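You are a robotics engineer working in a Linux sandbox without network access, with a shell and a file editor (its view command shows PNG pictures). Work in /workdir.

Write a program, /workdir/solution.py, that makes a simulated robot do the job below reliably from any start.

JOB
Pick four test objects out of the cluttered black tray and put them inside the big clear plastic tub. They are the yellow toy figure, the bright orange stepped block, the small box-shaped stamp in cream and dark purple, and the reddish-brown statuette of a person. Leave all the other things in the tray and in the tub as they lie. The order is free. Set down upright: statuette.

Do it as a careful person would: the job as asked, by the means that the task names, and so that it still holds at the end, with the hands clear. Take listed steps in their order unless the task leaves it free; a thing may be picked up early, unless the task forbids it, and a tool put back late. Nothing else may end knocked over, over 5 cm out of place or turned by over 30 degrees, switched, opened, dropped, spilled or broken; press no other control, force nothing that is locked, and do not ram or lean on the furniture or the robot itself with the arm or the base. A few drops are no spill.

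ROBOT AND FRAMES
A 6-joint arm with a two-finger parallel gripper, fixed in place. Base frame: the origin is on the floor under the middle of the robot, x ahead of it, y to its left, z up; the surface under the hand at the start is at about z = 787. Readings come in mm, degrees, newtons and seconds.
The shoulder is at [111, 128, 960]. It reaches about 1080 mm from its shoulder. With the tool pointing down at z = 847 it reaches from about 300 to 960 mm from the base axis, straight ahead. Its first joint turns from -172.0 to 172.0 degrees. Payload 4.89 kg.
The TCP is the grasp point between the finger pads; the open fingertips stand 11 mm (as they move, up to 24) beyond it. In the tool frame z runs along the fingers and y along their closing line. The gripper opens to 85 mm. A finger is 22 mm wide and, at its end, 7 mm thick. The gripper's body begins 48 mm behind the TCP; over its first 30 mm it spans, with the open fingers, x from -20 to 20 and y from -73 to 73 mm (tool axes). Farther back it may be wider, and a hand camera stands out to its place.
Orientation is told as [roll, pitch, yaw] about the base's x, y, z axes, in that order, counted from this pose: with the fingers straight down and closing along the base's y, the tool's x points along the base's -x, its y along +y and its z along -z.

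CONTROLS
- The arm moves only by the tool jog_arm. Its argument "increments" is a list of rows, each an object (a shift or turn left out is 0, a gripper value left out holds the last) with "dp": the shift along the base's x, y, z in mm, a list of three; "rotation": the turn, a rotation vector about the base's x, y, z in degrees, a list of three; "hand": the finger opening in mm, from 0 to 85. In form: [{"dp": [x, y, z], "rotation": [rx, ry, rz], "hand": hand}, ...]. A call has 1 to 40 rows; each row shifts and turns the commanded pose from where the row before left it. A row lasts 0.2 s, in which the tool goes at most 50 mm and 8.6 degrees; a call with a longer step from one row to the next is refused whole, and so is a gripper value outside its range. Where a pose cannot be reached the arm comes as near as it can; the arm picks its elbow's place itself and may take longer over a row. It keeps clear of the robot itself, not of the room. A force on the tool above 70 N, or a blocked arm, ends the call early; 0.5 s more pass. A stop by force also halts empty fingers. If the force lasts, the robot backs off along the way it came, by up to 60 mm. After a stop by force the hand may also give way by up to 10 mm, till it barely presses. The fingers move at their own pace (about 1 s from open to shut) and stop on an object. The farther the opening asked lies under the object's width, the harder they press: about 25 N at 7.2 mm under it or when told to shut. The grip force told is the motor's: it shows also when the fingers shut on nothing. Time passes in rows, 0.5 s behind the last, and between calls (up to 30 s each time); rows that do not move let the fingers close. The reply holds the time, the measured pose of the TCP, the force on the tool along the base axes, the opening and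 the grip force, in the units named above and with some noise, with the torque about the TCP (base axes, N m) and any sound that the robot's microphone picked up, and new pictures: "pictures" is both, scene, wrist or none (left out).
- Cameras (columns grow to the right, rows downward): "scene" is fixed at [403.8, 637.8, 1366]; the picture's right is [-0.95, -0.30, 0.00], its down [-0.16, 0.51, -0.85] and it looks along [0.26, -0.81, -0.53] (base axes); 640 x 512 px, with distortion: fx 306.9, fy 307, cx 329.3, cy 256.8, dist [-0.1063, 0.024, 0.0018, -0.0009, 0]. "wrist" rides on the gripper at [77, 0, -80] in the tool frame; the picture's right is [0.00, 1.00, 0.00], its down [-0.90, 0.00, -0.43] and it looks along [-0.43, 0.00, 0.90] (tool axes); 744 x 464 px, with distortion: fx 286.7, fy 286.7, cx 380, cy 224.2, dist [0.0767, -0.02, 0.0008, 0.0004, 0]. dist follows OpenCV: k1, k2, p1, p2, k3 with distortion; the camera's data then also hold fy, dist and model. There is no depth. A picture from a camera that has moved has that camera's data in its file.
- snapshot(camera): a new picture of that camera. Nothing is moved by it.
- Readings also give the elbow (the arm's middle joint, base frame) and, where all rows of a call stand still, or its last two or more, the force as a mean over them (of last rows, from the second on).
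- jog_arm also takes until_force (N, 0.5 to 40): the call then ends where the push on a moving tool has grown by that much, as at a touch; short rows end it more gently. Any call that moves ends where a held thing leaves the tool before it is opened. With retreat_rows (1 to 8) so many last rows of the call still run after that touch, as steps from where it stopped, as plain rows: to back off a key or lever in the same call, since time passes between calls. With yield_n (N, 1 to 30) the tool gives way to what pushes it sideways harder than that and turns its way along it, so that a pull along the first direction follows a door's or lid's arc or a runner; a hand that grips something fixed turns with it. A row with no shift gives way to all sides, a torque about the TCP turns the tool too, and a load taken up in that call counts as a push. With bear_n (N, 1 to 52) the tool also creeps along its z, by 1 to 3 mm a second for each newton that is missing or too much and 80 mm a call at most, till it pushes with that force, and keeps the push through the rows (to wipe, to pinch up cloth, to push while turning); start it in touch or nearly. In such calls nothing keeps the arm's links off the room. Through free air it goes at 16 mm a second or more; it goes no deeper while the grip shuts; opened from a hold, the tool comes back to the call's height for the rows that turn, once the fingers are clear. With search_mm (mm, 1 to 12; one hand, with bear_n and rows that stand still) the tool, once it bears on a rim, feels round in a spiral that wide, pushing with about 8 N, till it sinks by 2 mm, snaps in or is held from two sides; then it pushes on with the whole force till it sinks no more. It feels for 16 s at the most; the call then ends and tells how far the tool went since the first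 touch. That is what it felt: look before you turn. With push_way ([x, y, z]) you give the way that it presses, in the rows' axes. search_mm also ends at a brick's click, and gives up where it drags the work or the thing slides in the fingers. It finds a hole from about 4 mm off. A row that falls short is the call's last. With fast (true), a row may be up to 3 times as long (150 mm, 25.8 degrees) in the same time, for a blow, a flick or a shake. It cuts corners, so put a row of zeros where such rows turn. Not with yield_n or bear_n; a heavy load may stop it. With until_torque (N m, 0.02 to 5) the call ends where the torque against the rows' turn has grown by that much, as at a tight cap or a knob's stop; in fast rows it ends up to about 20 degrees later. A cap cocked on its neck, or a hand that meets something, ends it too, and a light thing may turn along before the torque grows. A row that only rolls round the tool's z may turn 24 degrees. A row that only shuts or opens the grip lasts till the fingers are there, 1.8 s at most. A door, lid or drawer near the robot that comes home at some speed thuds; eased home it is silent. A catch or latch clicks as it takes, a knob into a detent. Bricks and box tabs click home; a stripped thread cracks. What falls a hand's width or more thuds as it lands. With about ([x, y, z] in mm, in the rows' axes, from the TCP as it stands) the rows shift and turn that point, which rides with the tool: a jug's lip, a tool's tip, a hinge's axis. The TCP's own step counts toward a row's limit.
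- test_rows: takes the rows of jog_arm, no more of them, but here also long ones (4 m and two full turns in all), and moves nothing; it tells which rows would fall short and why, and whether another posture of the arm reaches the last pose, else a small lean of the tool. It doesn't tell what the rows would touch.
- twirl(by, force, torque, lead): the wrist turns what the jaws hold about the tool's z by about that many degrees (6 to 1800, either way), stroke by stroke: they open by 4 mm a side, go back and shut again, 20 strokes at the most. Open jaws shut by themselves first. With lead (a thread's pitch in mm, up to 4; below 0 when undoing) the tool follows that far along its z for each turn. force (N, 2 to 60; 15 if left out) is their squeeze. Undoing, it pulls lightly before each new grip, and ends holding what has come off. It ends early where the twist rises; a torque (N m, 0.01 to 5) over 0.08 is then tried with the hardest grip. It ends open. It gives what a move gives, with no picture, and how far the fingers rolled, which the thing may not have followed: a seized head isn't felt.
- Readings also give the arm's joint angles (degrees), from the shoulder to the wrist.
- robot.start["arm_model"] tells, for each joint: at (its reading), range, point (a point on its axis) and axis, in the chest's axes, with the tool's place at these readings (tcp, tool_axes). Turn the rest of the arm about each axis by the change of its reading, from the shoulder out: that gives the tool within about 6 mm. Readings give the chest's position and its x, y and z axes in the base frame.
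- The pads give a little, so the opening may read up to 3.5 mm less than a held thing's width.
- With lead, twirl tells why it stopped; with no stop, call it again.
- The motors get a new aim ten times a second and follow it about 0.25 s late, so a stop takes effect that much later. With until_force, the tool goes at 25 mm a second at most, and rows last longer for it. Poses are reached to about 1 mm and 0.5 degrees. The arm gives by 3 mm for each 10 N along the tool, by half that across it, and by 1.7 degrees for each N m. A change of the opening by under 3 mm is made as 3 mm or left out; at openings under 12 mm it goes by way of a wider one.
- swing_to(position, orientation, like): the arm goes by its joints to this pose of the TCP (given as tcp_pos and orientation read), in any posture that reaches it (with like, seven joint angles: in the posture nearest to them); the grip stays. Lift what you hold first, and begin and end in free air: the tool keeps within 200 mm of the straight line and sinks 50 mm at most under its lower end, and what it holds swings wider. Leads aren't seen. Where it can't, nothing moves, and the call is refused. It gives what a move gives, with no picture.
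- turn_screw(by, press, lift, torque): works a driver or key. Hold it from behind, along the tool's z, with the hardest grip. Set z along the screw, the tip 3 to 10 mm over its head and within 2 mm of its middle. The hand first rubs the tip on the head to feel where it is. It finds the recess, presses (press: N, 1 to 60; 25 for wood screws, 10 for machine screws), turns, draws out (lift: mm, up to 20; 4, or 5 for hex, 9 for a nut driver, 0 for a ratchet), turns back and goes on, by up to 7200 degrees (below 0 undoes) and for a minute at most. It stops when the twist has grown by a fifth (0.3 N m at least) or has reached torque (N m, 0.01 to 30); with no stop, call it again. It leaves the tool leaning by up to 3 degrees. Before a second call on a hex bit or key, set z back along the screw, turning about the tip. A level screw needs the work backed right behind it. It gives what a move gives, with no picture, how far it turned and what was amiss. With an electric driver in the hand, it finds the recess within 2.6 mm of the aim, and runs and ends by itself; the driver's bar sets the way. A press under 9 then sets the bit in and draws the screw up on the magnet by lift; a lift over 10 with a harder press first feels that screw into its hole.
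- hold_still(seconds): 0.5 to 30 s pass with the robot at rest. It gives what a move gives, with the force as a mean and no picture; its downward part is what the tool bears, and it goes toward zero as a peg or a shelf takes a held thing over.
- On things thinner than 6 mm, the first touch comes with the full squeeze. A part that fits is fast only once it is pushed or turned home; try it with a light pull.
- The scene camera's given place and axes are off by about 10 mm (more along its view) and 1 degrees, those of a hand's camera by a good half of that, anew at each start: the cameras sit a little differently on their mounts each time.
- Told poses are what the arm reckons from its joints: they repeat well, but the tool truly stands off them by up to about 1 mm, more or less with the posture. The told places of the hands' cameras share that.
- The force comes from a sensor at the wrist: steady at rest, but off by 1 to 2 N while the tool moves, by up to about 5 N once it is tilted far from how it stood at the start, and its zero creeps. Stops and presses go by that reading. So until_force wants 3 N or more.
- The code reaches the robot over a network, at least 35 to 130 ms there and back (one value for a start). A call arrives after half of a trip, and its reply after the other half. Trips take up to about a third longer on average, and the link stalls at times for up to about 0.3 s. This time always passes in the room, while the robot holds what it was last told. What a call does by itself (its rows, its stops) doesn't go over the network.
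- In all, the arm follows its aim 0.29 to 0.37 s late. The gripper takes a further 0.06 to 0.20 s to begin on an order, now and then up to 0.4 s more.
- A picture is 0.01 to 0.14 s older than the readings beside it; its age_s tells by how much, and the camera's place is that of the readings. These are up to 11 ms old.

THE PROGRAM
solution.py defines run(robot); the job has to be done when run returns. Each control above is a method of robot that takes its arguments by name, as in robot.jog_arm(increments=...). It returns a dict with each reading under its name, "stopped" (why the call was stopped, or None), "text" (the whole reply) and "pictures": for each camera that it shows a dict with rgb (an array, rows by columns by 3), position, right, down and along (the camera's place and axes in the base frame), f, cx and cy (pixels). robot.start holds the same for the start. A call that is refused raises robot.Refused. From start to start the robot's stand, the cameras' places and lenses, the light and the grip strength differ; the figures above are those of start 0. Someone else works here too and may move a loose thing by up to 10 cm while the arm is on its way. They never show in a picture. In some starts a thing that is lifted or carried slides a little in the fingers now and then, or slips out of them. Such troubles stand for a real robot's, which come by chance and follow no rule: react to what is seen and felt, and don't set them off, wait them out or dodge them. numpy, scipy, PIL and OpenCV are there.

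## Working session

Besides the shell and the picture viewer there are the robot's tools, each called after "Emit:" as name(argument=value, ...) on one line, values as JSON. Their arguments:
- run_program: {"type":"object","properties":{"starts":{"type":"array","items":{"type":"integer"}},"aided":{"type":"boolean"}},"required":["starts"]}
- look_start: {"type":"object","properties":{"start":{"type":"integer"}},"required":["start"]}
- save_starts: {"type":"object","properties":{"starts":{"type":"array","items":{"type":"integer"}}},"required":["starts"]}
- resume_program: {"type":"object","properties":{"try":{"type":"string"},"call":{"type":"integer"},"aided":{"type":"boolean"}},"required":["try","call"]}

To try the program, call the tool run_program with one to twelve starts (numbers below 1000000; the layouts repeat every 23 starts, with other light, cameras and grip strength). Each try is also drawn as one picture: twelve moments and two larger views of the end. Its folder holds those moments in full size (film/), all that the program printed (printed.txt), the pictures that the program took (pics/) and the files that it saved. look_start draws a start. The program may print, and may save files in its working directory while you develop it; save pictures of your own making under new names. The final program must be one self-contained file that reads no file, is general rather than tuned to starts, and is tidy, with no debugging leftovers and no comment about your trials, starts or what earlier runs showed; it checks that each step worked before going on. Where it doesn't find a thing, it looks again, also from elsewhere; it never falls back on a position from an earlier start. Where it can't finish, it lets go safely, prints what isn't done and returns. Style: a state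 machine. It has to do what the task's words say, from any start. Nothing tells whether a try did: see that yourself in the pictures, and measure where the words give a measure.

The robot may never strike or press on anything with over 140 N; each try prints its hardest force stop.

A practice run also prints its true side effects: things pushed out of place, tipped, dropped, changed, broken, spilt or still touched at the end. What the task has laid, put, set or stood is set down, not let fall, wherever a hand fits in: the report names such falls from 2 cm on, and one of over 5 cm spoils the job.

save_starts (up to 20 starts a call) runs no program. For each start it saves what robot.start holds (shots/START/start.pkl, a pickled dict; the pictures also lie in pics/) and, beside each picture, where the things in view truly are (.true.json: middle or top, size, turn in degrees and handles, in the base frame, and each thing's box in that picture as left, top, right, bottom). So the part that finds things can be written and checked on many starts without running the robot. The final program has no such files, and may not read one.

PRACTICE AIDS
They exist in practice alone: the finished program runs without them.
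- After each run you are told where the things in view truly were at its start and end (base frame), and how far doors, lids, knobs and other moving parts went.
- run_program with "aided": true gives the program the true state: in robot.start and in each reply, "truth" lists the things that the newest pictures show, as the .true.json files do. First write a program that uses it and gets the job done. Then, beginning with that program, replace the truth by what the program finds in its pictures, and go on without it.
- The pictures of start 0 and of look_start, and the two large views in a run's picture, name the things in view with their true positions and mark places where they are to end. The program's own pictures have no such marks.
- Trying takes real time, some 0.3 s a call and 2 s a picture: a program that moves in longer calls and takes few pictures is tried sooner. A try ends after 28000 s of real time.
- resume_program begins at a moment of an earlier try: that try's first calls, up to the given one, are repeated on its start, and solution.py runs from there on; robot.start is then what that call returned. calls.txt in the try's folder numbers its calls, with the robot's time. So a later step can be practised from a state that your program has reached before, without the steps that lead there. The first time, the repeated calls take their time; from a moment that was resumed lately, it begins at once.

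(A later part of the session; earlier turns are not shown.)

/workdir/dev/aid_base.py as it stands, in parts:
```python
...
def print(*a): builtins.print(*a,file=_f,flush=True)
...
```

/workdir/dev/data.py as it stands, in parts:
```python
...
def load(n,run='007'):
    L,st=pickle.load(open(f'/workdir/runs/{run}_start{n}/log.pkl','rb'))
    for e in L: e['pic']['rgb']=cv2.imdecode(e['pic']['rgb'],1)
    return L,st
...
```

```bash
cd /workdir; cat dev/un.py; ls runs/033_start1012 runs/033_start1012/film | tr '\n' ' '; cat runs/033_start10*/printed.txt; python - <<'E'
import json,glob
for f in sorted(glob.glob('/workdir/runs/033_start1012/pics/*_wrist.json'))[17:]:
    j=json.load(open(f)); print(f[-14:-11],[round(x) for x in j['position']],end='; ')
print(j.keys())
E
```

```text
"views of an unaided try without a log"
from data import *
import json,glob,os
class Un:
    def __init__(s,name):
        s.dir=f'/workdir/runs/{name}/pics'
        s.ns=[int(os.path.basename(f)[:3]) for f in sorted(glob.glob(s.dir+'/*_wrist.png'))]
        p=s.pic(0); eye=Camera.told(p)
        mount=pose(np.array([[0,1,0],[-.903,0,-.43],[-.43,0,.903]]).T,[77,0,-80])
        s.cam=Camera(p,eye@inverse(mount))
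        v=[s.view(k) for k in s.ns[:14]]
        s.cam.whiten(v[:7]); s.cam.calibrate(v)
    def pic(s,k):
        p=json.load(open(f'{s.dir}/{k:03d}_wrist.json')); p['rgb']=cv2.imread(f'{s.dir}/{k:03d}_wrist.png')[...,::-1].copy(); return p
    def view(s,k,gap=85,shaded=False): return View(s.cam,s.pic(k),gap,shaded)
runs/033_start1012: calls.txt film film.png pics printed.txt solution.py  runs/033_start1012/film: 00_0s.png 01_28s.png 02_83s.png 03_123s.png 04_155s.png 05_200s.png 06_255s.png 07_314s.png 08_382s.png 09_452s.png 10_587s.png 11_679s.png 025 [802, 43, 1064]; 028 [716, 56, 1017]; 029 [700, 57, 965]; 033 [700, 57, 1079]; 036 [764, -182, 1125]; 043 [756, -182, 973]; 047 [766, -194, 1048]; 048 [717, -58, 1048]; 049 [586, -186, 1049]; 051 [712, -318, 1049]; 052 [753, 3, 1048]; 053 [627, 141, 1048]; 055 [766, 266, 1048]; 056 [811, 128, 1051]; 059 [662, 139, 956]; 060 [662, 138, 903]; 063 [662, 137, 1009]; 065 [772, -318, 1049]; 071 [772, -319, 902]; 073 [773, -319, 917]; 076 [778, -410, 1048]; 078 [727, -274, 1049]; 079 [594, -400, 1049]; 080 [722, -532, 1047]; 081 [744, -130, 1048]; 083 [619, 6, 1047]; 084 [754, 131, 1047]; 085 [802, -6, 1050]; 088 [671, 2, 985]; 089 [671, 2, 929]; 092 [671, 2, 1049]; 093 [790, -366, 1004]; 100 [789, -367, 933]; 103 [870, -444, 1048]; 105 [822, -310, 1047]; 106 [689, -437, 1049]; 107 [812, -572, 1057]; 108 [925, 158, 1054]; 110 [804, 296, 1056]; 111 [928, 422, 1059]; 112 [988, 284, 1065]; 115 [818, 292, 954]; 116 [846, 291, 906]; 119 [846, 291, 1012]; 126 [736, 135, 1141]; 127 [691, 267, 1136]; 128 [554, 137, 1136]; 129 [684, 5, 1136]; 130 [786, 37, 1051]; 132 [610, 104, 1052]; 133 [683, 277, 1052]; 134 [780, 171, 1056]; 137 [737, 111, 1019]; 138 [736, 96, 966]; 141 [736, 95, 1071]; 146 [621, -326, 1140]; 148 [568, -187, 1136];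 149 [439, -316, 1135]; 150 [569, -446, 1135]; 151 [586, -419, 1048]; 152 [601, -287, 1048]; 153 [421, -345, 1048]; 155 [485, -519, 1048]; 156 [436, -342, 1074]; 157 [389, -220, 1072]; 158 [253, -350, 1071]; 159 [381, -480, 1070]; 163 [458, -265, 878]; 164 [474, -294, 835]; 167 [475, -294, 904]; 168 [530, -422, 996]; 174 [541, -437, 944]; 178 [572, -400, 1048]; 179 [522, -263, 1047]; 180 [389, -389, 1048]; 181 [520, -522, 1048]; 183 [478, -404, 1005]; 185 [463, -409, 952]; 188 [463, -409, 1091]; 189 [908, -485, 1024]; 195 [908, -482, 971]; 198 [941, -422, 1063]; 199 [890, -296, 1048]; 201 [759, -423, 1042]; 202 [850, -536, 1057]; 203 [681, -197, 1089]; 204 [908, -134, 1110]; 205 [981, -328, 1107]; 206 [866, -513, 1089]; 207 [780, -414, 1090]; 208 [678, -447, 1091]; 210 [791, -172, 1088]; dict_keys(['position', 'right', 'down', 'along', 'f', 'cx', 'cy', 'fy', 'dist', 'model', 'age_s'])
```

```bash
cd /workdir; python - <<'E'
import cv2,numpy as np
def t(k):
    im=cv2.imread(f'/workdir/runs/033_start1012/pics/{k:03d}_wrist.png'); im=np.uint8(255*(im/255)**.75); im=cv2.resize(im,(372,232),interpolation=cv2.INTER_AREA); cv2.putText(im,str(k),(5,18),0,.6,(0,255,255),2); return im
ks=[119,126,141,146,155,167,174,188]
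cv2.imwrite('dev/o.png',np.vstack([np.hstack([t(k) for k in ks[i:i+4]]) for i in (0,4)]))
E
```

```text
(no output)
```

View /workdir/dev/o.png

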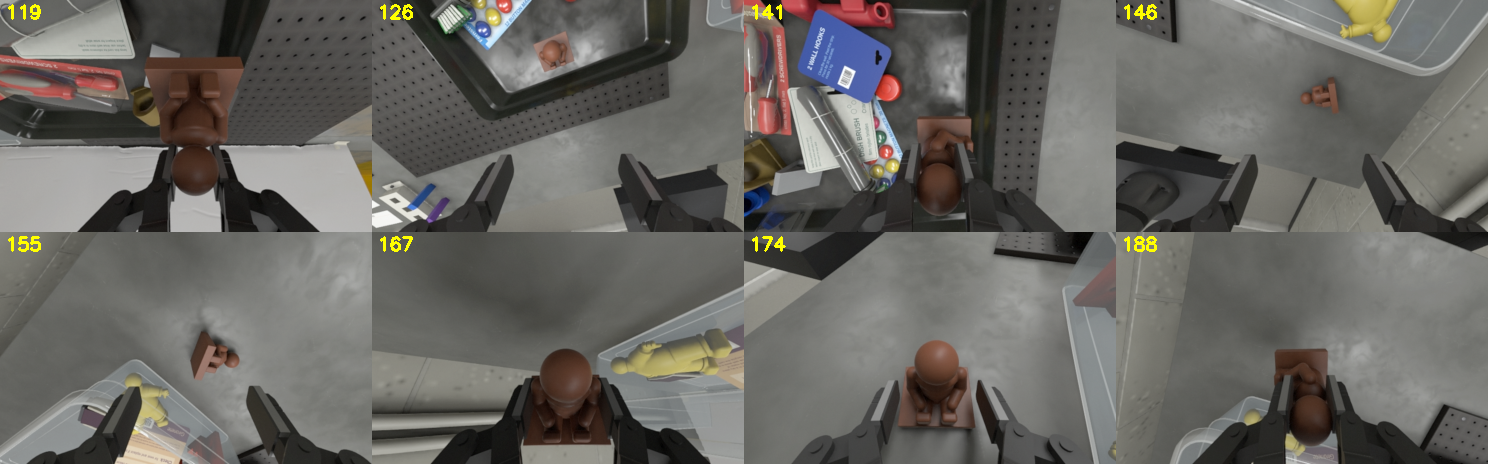

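```bash
cd /workdir; md5sum solution.py dev/final_v3.py; wc -l solution.py; ls runs | tail -12; ls runs/033_start1008
```

```text
2446d4662591c9722e6c5fd53190919f  solution.py
2446d4662591c9722e6c5fd53190919f  dev/final_v3.py
1957 solution.py
032_start86
032_start87
032_start88
032_start89
032_start90
033_start1008
033_start1009
033_start1010
033_start1011
033_start1012
033_start1013
033_start1014
calls.txt
film
film.png
pics
printed.txt
solution.py
```

Emit:
run_program(starts=[1015,1016,1017,1018,1019,1020,1021])

```text
start 1015: the program ran to its end; ended at 672 s after 175 calls; force stops 0; side effects: none; picture: runs/034_start1015/film.png
truly, at the start (base frame, mm): toy figure middle [768.0, 135.0, 824.0], turned -93.0 degrees; printed step block middle [747.0, 55.0, 840.0], turned -94.0 degrees; self-inking stamp middle [741.0, 4.0, 821.0], turned 89.0 degrees; printed statuette middle [933.0, 294.0, 846.0], turned -90.0 degrees
truly, at the end (base frame, mm): toy figure middle [729.0, -427.0, 811.0], turned 130.0 degrees; printed step block middle [713.0, -292.0, 828.0], turned -129.0 degrees; self-inking stamp middle [714.0, -191.0, 808.0], turned -59.0 degrees; printed statuette middle [843.0, -435.0, 834.0], turned 48.0 degrees; stamp grip middle [701.0, -198.0, 808.0], slid to -0.0 (shut 0.0, open 11.0); round tape measure middle [818.0, 91.0, 815.0], turned -90.0 degrees; pipe connector middle [867.0, -20.0, 828.0], turned -90.0 degrees; wall hook pack middle [870.0, 49.0, 821.0], turned -119.0 degrees
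truly, parts that move: stamp grip slides from 0 (shut) to 11 (open) mm: -0 at the start, -0 to -0 on the way, -0 at the end

start 1016: the program ran to its end; ended at 450 s after 115 calls; force stops 0; side effects: none; picture: runs/034_start1016/film.png
truly, at the start (base frame, mm): toy figure middle [718.0, 86.0, 824.0], turned -93.0 degrees; printed step block middle [697.0, 5.0, 840.0], turned -94.0 degrees; self-inking stamp middle [691.0, -46.0, 821.0], turned 89.0 degrees; printed statuette middle [883.0, 244.0, 846.0], turned -90.0 degrees; stamp grip middle [706.0, -46.0, 820.0], slid to -0.0 (shut 0.0, open 11.0); teether pack middle [783.0, -334.0, 835.0], turned -68.0 degrees
truly, at the end (base frame, mm): toy figure middle [680.0, -485.0, 811.0], turned 129.0 degrees; printed step block middle [670.0, -239.0, 828.0], turned 103.0 degrees; self-inking stamp middle [653.0, -384.0, 809.0], turned 90.0 degrees; printed statuette middle [797.0, -476.0, 834.0], turned 86.0 degrees; round tape measure middle [768.0, 41.0, 815.0], turned -90.0 degrees; wall hook pack middle [820.0, -1.0, 821.0], turned -119.0 degrees; pipe connector middle [817.0, -70.0, 828.0], turned -90.0 degrees; dish brush middle [831.0, 152.0, 841.0], turned -71.0 degrees; magnet pack middle [803.0, 154.0, 809.0], turned -70.0 degrees; picking tray middle [850.0, 91.0, 831.0], turned -90.0 degrees
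truly, parts that move: stamp grip slides from 0 (shut) to 11 (open) mm: -0 at the start, -0 to -0 on the way, -0 at the end

start 1017: the program ran to its end; ended at 511 s after 140 calls; force stops 0; side effects: none; picture: runs/034_start1017/film.png
truly, at the start (base frame, mm): toy figure middle [718.0, 135.0, 824.0], turned -93.0 degrees; printed step block middle [697.0, 55.0, 840.0], turned -94.0 degrees; self-inking stamp middle [691.0, 4.0, 821.0], turned 89.0 degrees; printed statuette middle [883.0, 294.0, 846.0], turned -90.0 degrees
truly, at the end (base frame, mm): toy figure middle [677.0, -427.0, 811.0], turned 129.0 degrees; printed step block middle [664.0, -301.0, 828.0], turned -133.0 degrees; self-inking stamp middle [797.0, -437.0, 808.0], turned -1.0 degrees; printed statuette middle [875.0, -431.0, 834.0], turned 176.0 degrees; round tape measure middle [768.0, 91.0, 815.0], turned -90.0 degrees; pipe connector middle [817.0, -20.0, 828.0], turned -90.0 degrees; wall hook pack middle [820.0, 49.0, 821.0], turned -119.0 degrees; picking tray middle [850.0, 141.0, 831.0], turned -90.0 degrees; dish brush middle [831.0, 202.0, 841.0], turned -71.0 degrees; magnet pack middle [803.0, 204.0, 809.0], turned -70.0 degrees
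truly, parts that move: stamp grip slides from 0 (shut) to 11 (open) mm: -0 at the start, -0 to -0 on the way, -0 at the end

start 1018: the program ran to its end; ended at 491 s after 124 calls; force stops 0; side effects: none; picture: runs/034_start1018/film.png
truly, at the start (base frame, mm): toy figure middle [768.0, 135.0, 824.0], turned -93.0 degrees; printed step block middle [747.0, 55.0, 840.0], turned -94.0 degrees; self-inking stamp middle [741.0, 4.0, 821.0], turned 89.0 degrees; printed statuette middle [933.0, 294.0, 846.0], turned -90.0 degrees; stamp grip middle [756.0, 3.0, 820.0], slid to -0.0 (shut 0.0, open 11.0)
truly, at the end (base frame, mm): toy figure middle [726.0, -426.0, 811.0], turned 131.0 degrees; printed step block middle [718.0, -184.0, 828.0], turned 107.0 degrees; self-inking stamp middle [707.0, -331.0, 809.0], turned -109.0 degrees; printed statuette middle [846.0, -428.0, 834.0], turned -112.0 degrees; round tape measure middle [818.0, 91.0, 815.0], turned -90.0 degrees; pipe connector middle [867.0, -20.0, 828.0], turned -90.0 degrees; wall hook pack middle [870.0, 49.0, 821.0], turned -119.0 degrees
truly, parts that move: stamp grip slides from 0 (shut) to 11 (open) mm: -0 at the start, -0 to 0.7 on the way, -0 at the end

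start 1019: the program ran to its end; ended at 581 s after 152 calls; force stops 0; side effects: none; picture: runs/034_start1019/film.png
truly, at the start (base frame, mm): toy figure middle [718.0, 85.0, 824.0], turned -93.0 degrees; printed step block middle [697.0, 5.0, 840.0], turned -94.0 degrees; self-inking stamp middle [691.0, -46.0, 821.0], turned 89.0 degrees; printed statuette middle [883.0, 244.0, 846.0], turned -90.0 degrees
truly, at the end (base frame, mm): toy figure middle [675.0, -484.0, 811.0], turned 123.0 degrees; printed step block middle [669.0, -237.0, 828.0], turned 100.0 degrees; self-inking stamp middle [800.0, -481.0, 808.0], turned 92.0 degrees; printed statuette middle [654.0, -390.0, 834.0], turned 4.0 degrees; round tape measure middle [768.0, 41.0, 815.0], turned -90.0 degrees; wall hook pack middle [820.0, -1.0, 821.0], turned -119.0 degrees; pipe connector middle [817.0, -70.0, 828.0], turned -90.0 degrees; dish brush middle [831.0, 152.0, 841.0], turned -71.0 degrees; magnet pack middle [803.0, 154.0, 809.0], turned -70.0 degrees; picking tray middle [850.0, 90.0, 831.0], turned -90.0 degrees
truly, parts that move: stamp grip slides from 0 (shut) to 11 (open) mm: -0 at the start, -0 to -0 on the way, -0 at the end

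start 1020: the program ran to its end; ended at 440 s after 115 calls; force stops 0; side effects: none; picture: runs/034_start1020/film.png
truly, at the start (base frame, mm): toy figure middle [718.0, 135.0, 824.0], turned -93.0 degrees; printed step block middle [697.0, 55.0, 840.0], turned -94.0 degrees; self-inking stamp middle [691.0, 4.0, 821.0], turned 89.0 degrees; printed statuette middle [883.0, 294.0, 846.0], turned -90.0 degrees; stamp grip middle [706.0, 3.0, 820.0], slid to -0.0 (shut 0.0, open 11.0)
truly, at the end (base frame, mm): toy figure middle [847.0, -442.0, 811.0], turned -139.0 degrees; printed step block middle [662.0, -359.0, 828.0], turned 66.0 degrees; self-inking stamp middle [694.0, -434.0, 808.0], turned -5.0 degrees; printed statuette middle [654.0, -188.0, 834.0], turned -177.0 degrees; round tape measure middle [768.0, 91.0, 815.0], turned -90.0 degrees; pipe connector middle [817.0, -20.0, 828.0], turned -90.0 degrees; wall hook pack middle [820.0, 49.0, 821.0], turned -119.0 degrees; picking tray middle [850.0, 141.0, 831.0], turned -90.0 degrees; dish brush middle [831.0, 202.0, 841.0], turned -71.0 degrees; magnet pack middle [803.0, 204.0, 809.0], turned -70.0 degrees
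truly, parts that move: stamp grip slides from 0 (shut) to 11 (open) mm: -0 at the start, -0 to -0 on the way, -0 at the end

start 1021: the program ran to its end; ended at 491 s after 119 calls; force stops 0; side effects: none; picture: runs/034_start1021/film.png
truly, at the start (base frame, mm): toy figure middle [768.0, 135.0, 824.0], turned -93.0 degrees; printed step block middle [747.0, 55.0, 840.0], turned -94.0 degrees; self-inking stamp middle [741.0, 4.0, 821.0], turned 89.0 degrees; printed statuette middle [933.0, 294.0, 846.0], turned -90.0 degrees
truly, at the end (base frame, mm): toy figure middle [732.0, -434.0, 811.0], turned 131.0 degrees; printed step block middle [723.0, -185.0, 828.0], turned 101.0 degrees; self-inking stamp middle [711.0, -339.0, 808.0], turned -82.0 degrees; printed statuette middle [851.0, -425.0, 834.0], turned -88.0 degrees; round tape measure middle [818.0, 91.0, 815.0], turned -90.0 degrees; pipe connector middle [867.0, -20.0, 828.0], turned -90.0 degrees; wall hook pack middle [870.0, 49.0, 821.0], turned -119.0 degrees
truly, parts that move: stamp grip slides from 0 (shut) to 11 (open) mm: -0 at the start, -0 to -0 on the way, -0 at the end
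```

```bash
cd /workdir; for s in 1015 1016 1017 1018 1019 1020 1021; do echo "== $s printed: $(cat runs/034_start$s/printed.txt | head -5)"; ls runs/034_start$s/pics | grep -c wrist.png; done; head -30 runs/034_start1015/calls.txt | cut -c1-220
```

```text
== 1015 printed: 
108
== 1016 printed: 
73
== 1017 printed: 
87
== 1018 printed: 
79
== 1019 printed: 
95
== 1020 printed: 
74
== 1021 printed: 
73
1 15.8 s jog_arm
2 18.3 s jog_arm
3 20.9 s jog_arm
4 24.4 s jog_arm
5 27.9 s jog_arm
6 31.1 s jog_arm
7 40.8 s jog_arm
8 44.8 s jog_arm
9 48.4 s jog_arm
10 50.8 s jog_arm
11 53.0 s jog_arm
12 61.1 s jog_arm
13 63.7 s jog_arm
14 86.8 s jog_arm
15 89.8 s jog_arm
16 93.8 s jog_arm
17 97.8 s jog_arm
18 120.7 s jog_arm
19 122.2 s jog_arm
20 125.8 s jog_arm
21 127.9 s jog_arm
22 129.3 s jog_arm
23 131.4 s jog_arm
24 136.8 s jog_arm
25 138.4 s jog_arm
26 144.7 s jog_arm
27 146.6 s jog_arm
28 147.5 s jog_arm
29 149.2 s jog_arm
30 151.0 s jog_arm
```

View /workdir/runs/034_start1015/film.png

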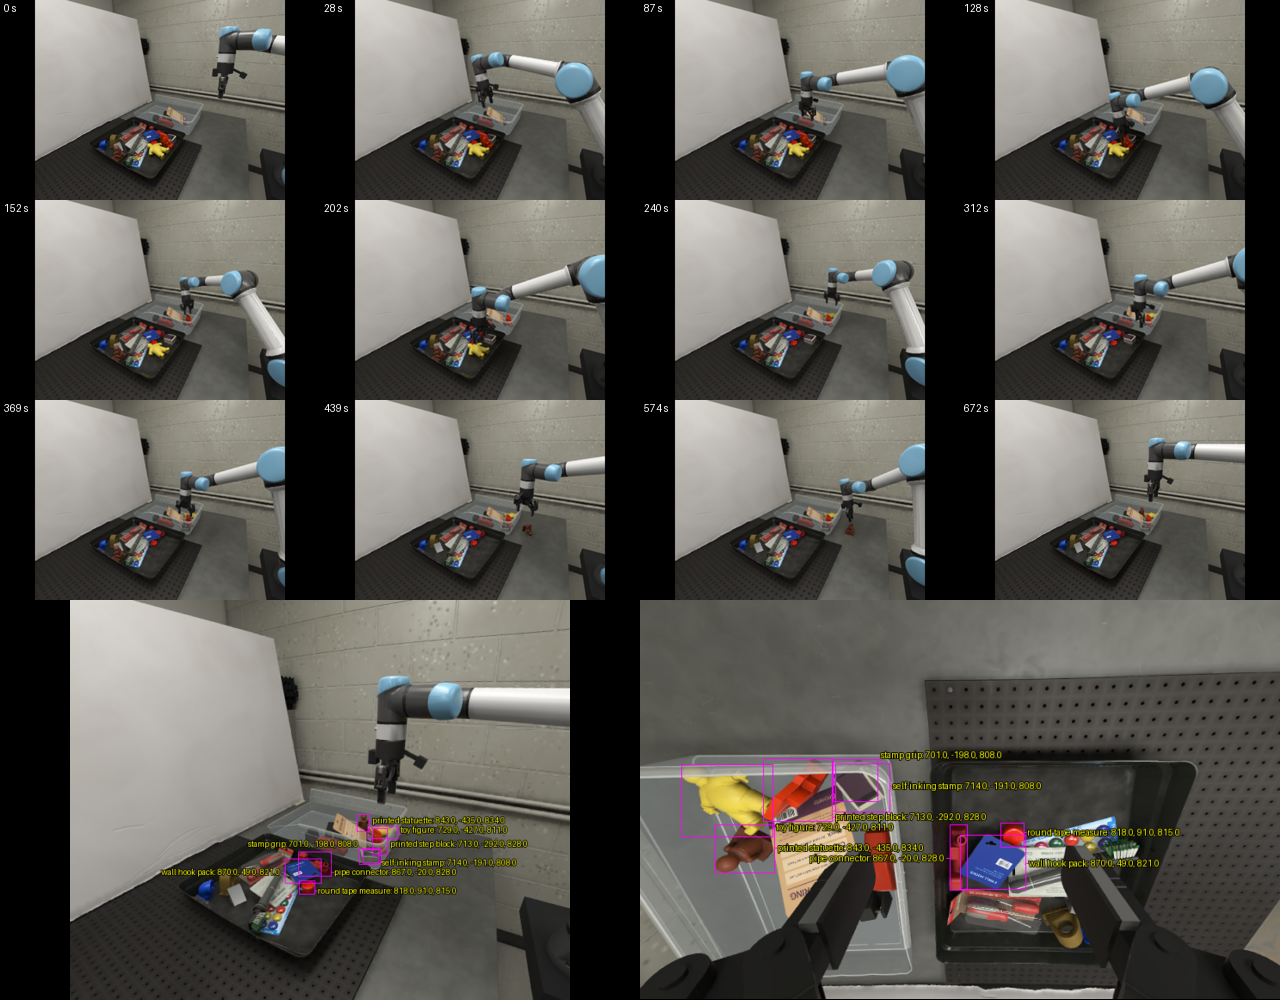

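```bash
cd /workdir; cat > dev/sheet_run.py <<'EOF'
import sys, glob, os
from PIL import Image, ImageDraw
run, lo, hi, out = sys.argv[1], int(sys.argv[2]), int(sys.argv[3]), sys.argv[4]
fs = sorted(glob.glob(f'{run}/pics/*_wrist.png'))
fs = [f for f in fs if lo <= int(os.path.basename(f)[:3]) <= hi]
W, H, C = 248, 155, 8
R = (len(fs) + C - 1) // C
S = Image.new('RGB', (W * C, H * R))
d = ImageDraw.Draw(S)
for i, f in enumerate(fs):
    S.paste(Image.open(f).resize((W, H)), (i % C * W, i // C * H))
    d.text((i % C * W + 3, i // C * H + 3), os.path.basename(f)[:3], fill=(255, 255, 0))
S.save(out)
print(len(fs), S.size)
EOF
for s in 1015 1017 1018 1019 1021; do python3 dev/sheet_run.py runs/034_start$s 12 999 /tmp/sheet_$s.png; done
```

```text
100 (1984, 2015)
79 (1984, 1550)
71 (1984, 1395)
87 (1984, 1705)
65 (1984, 1395)
```

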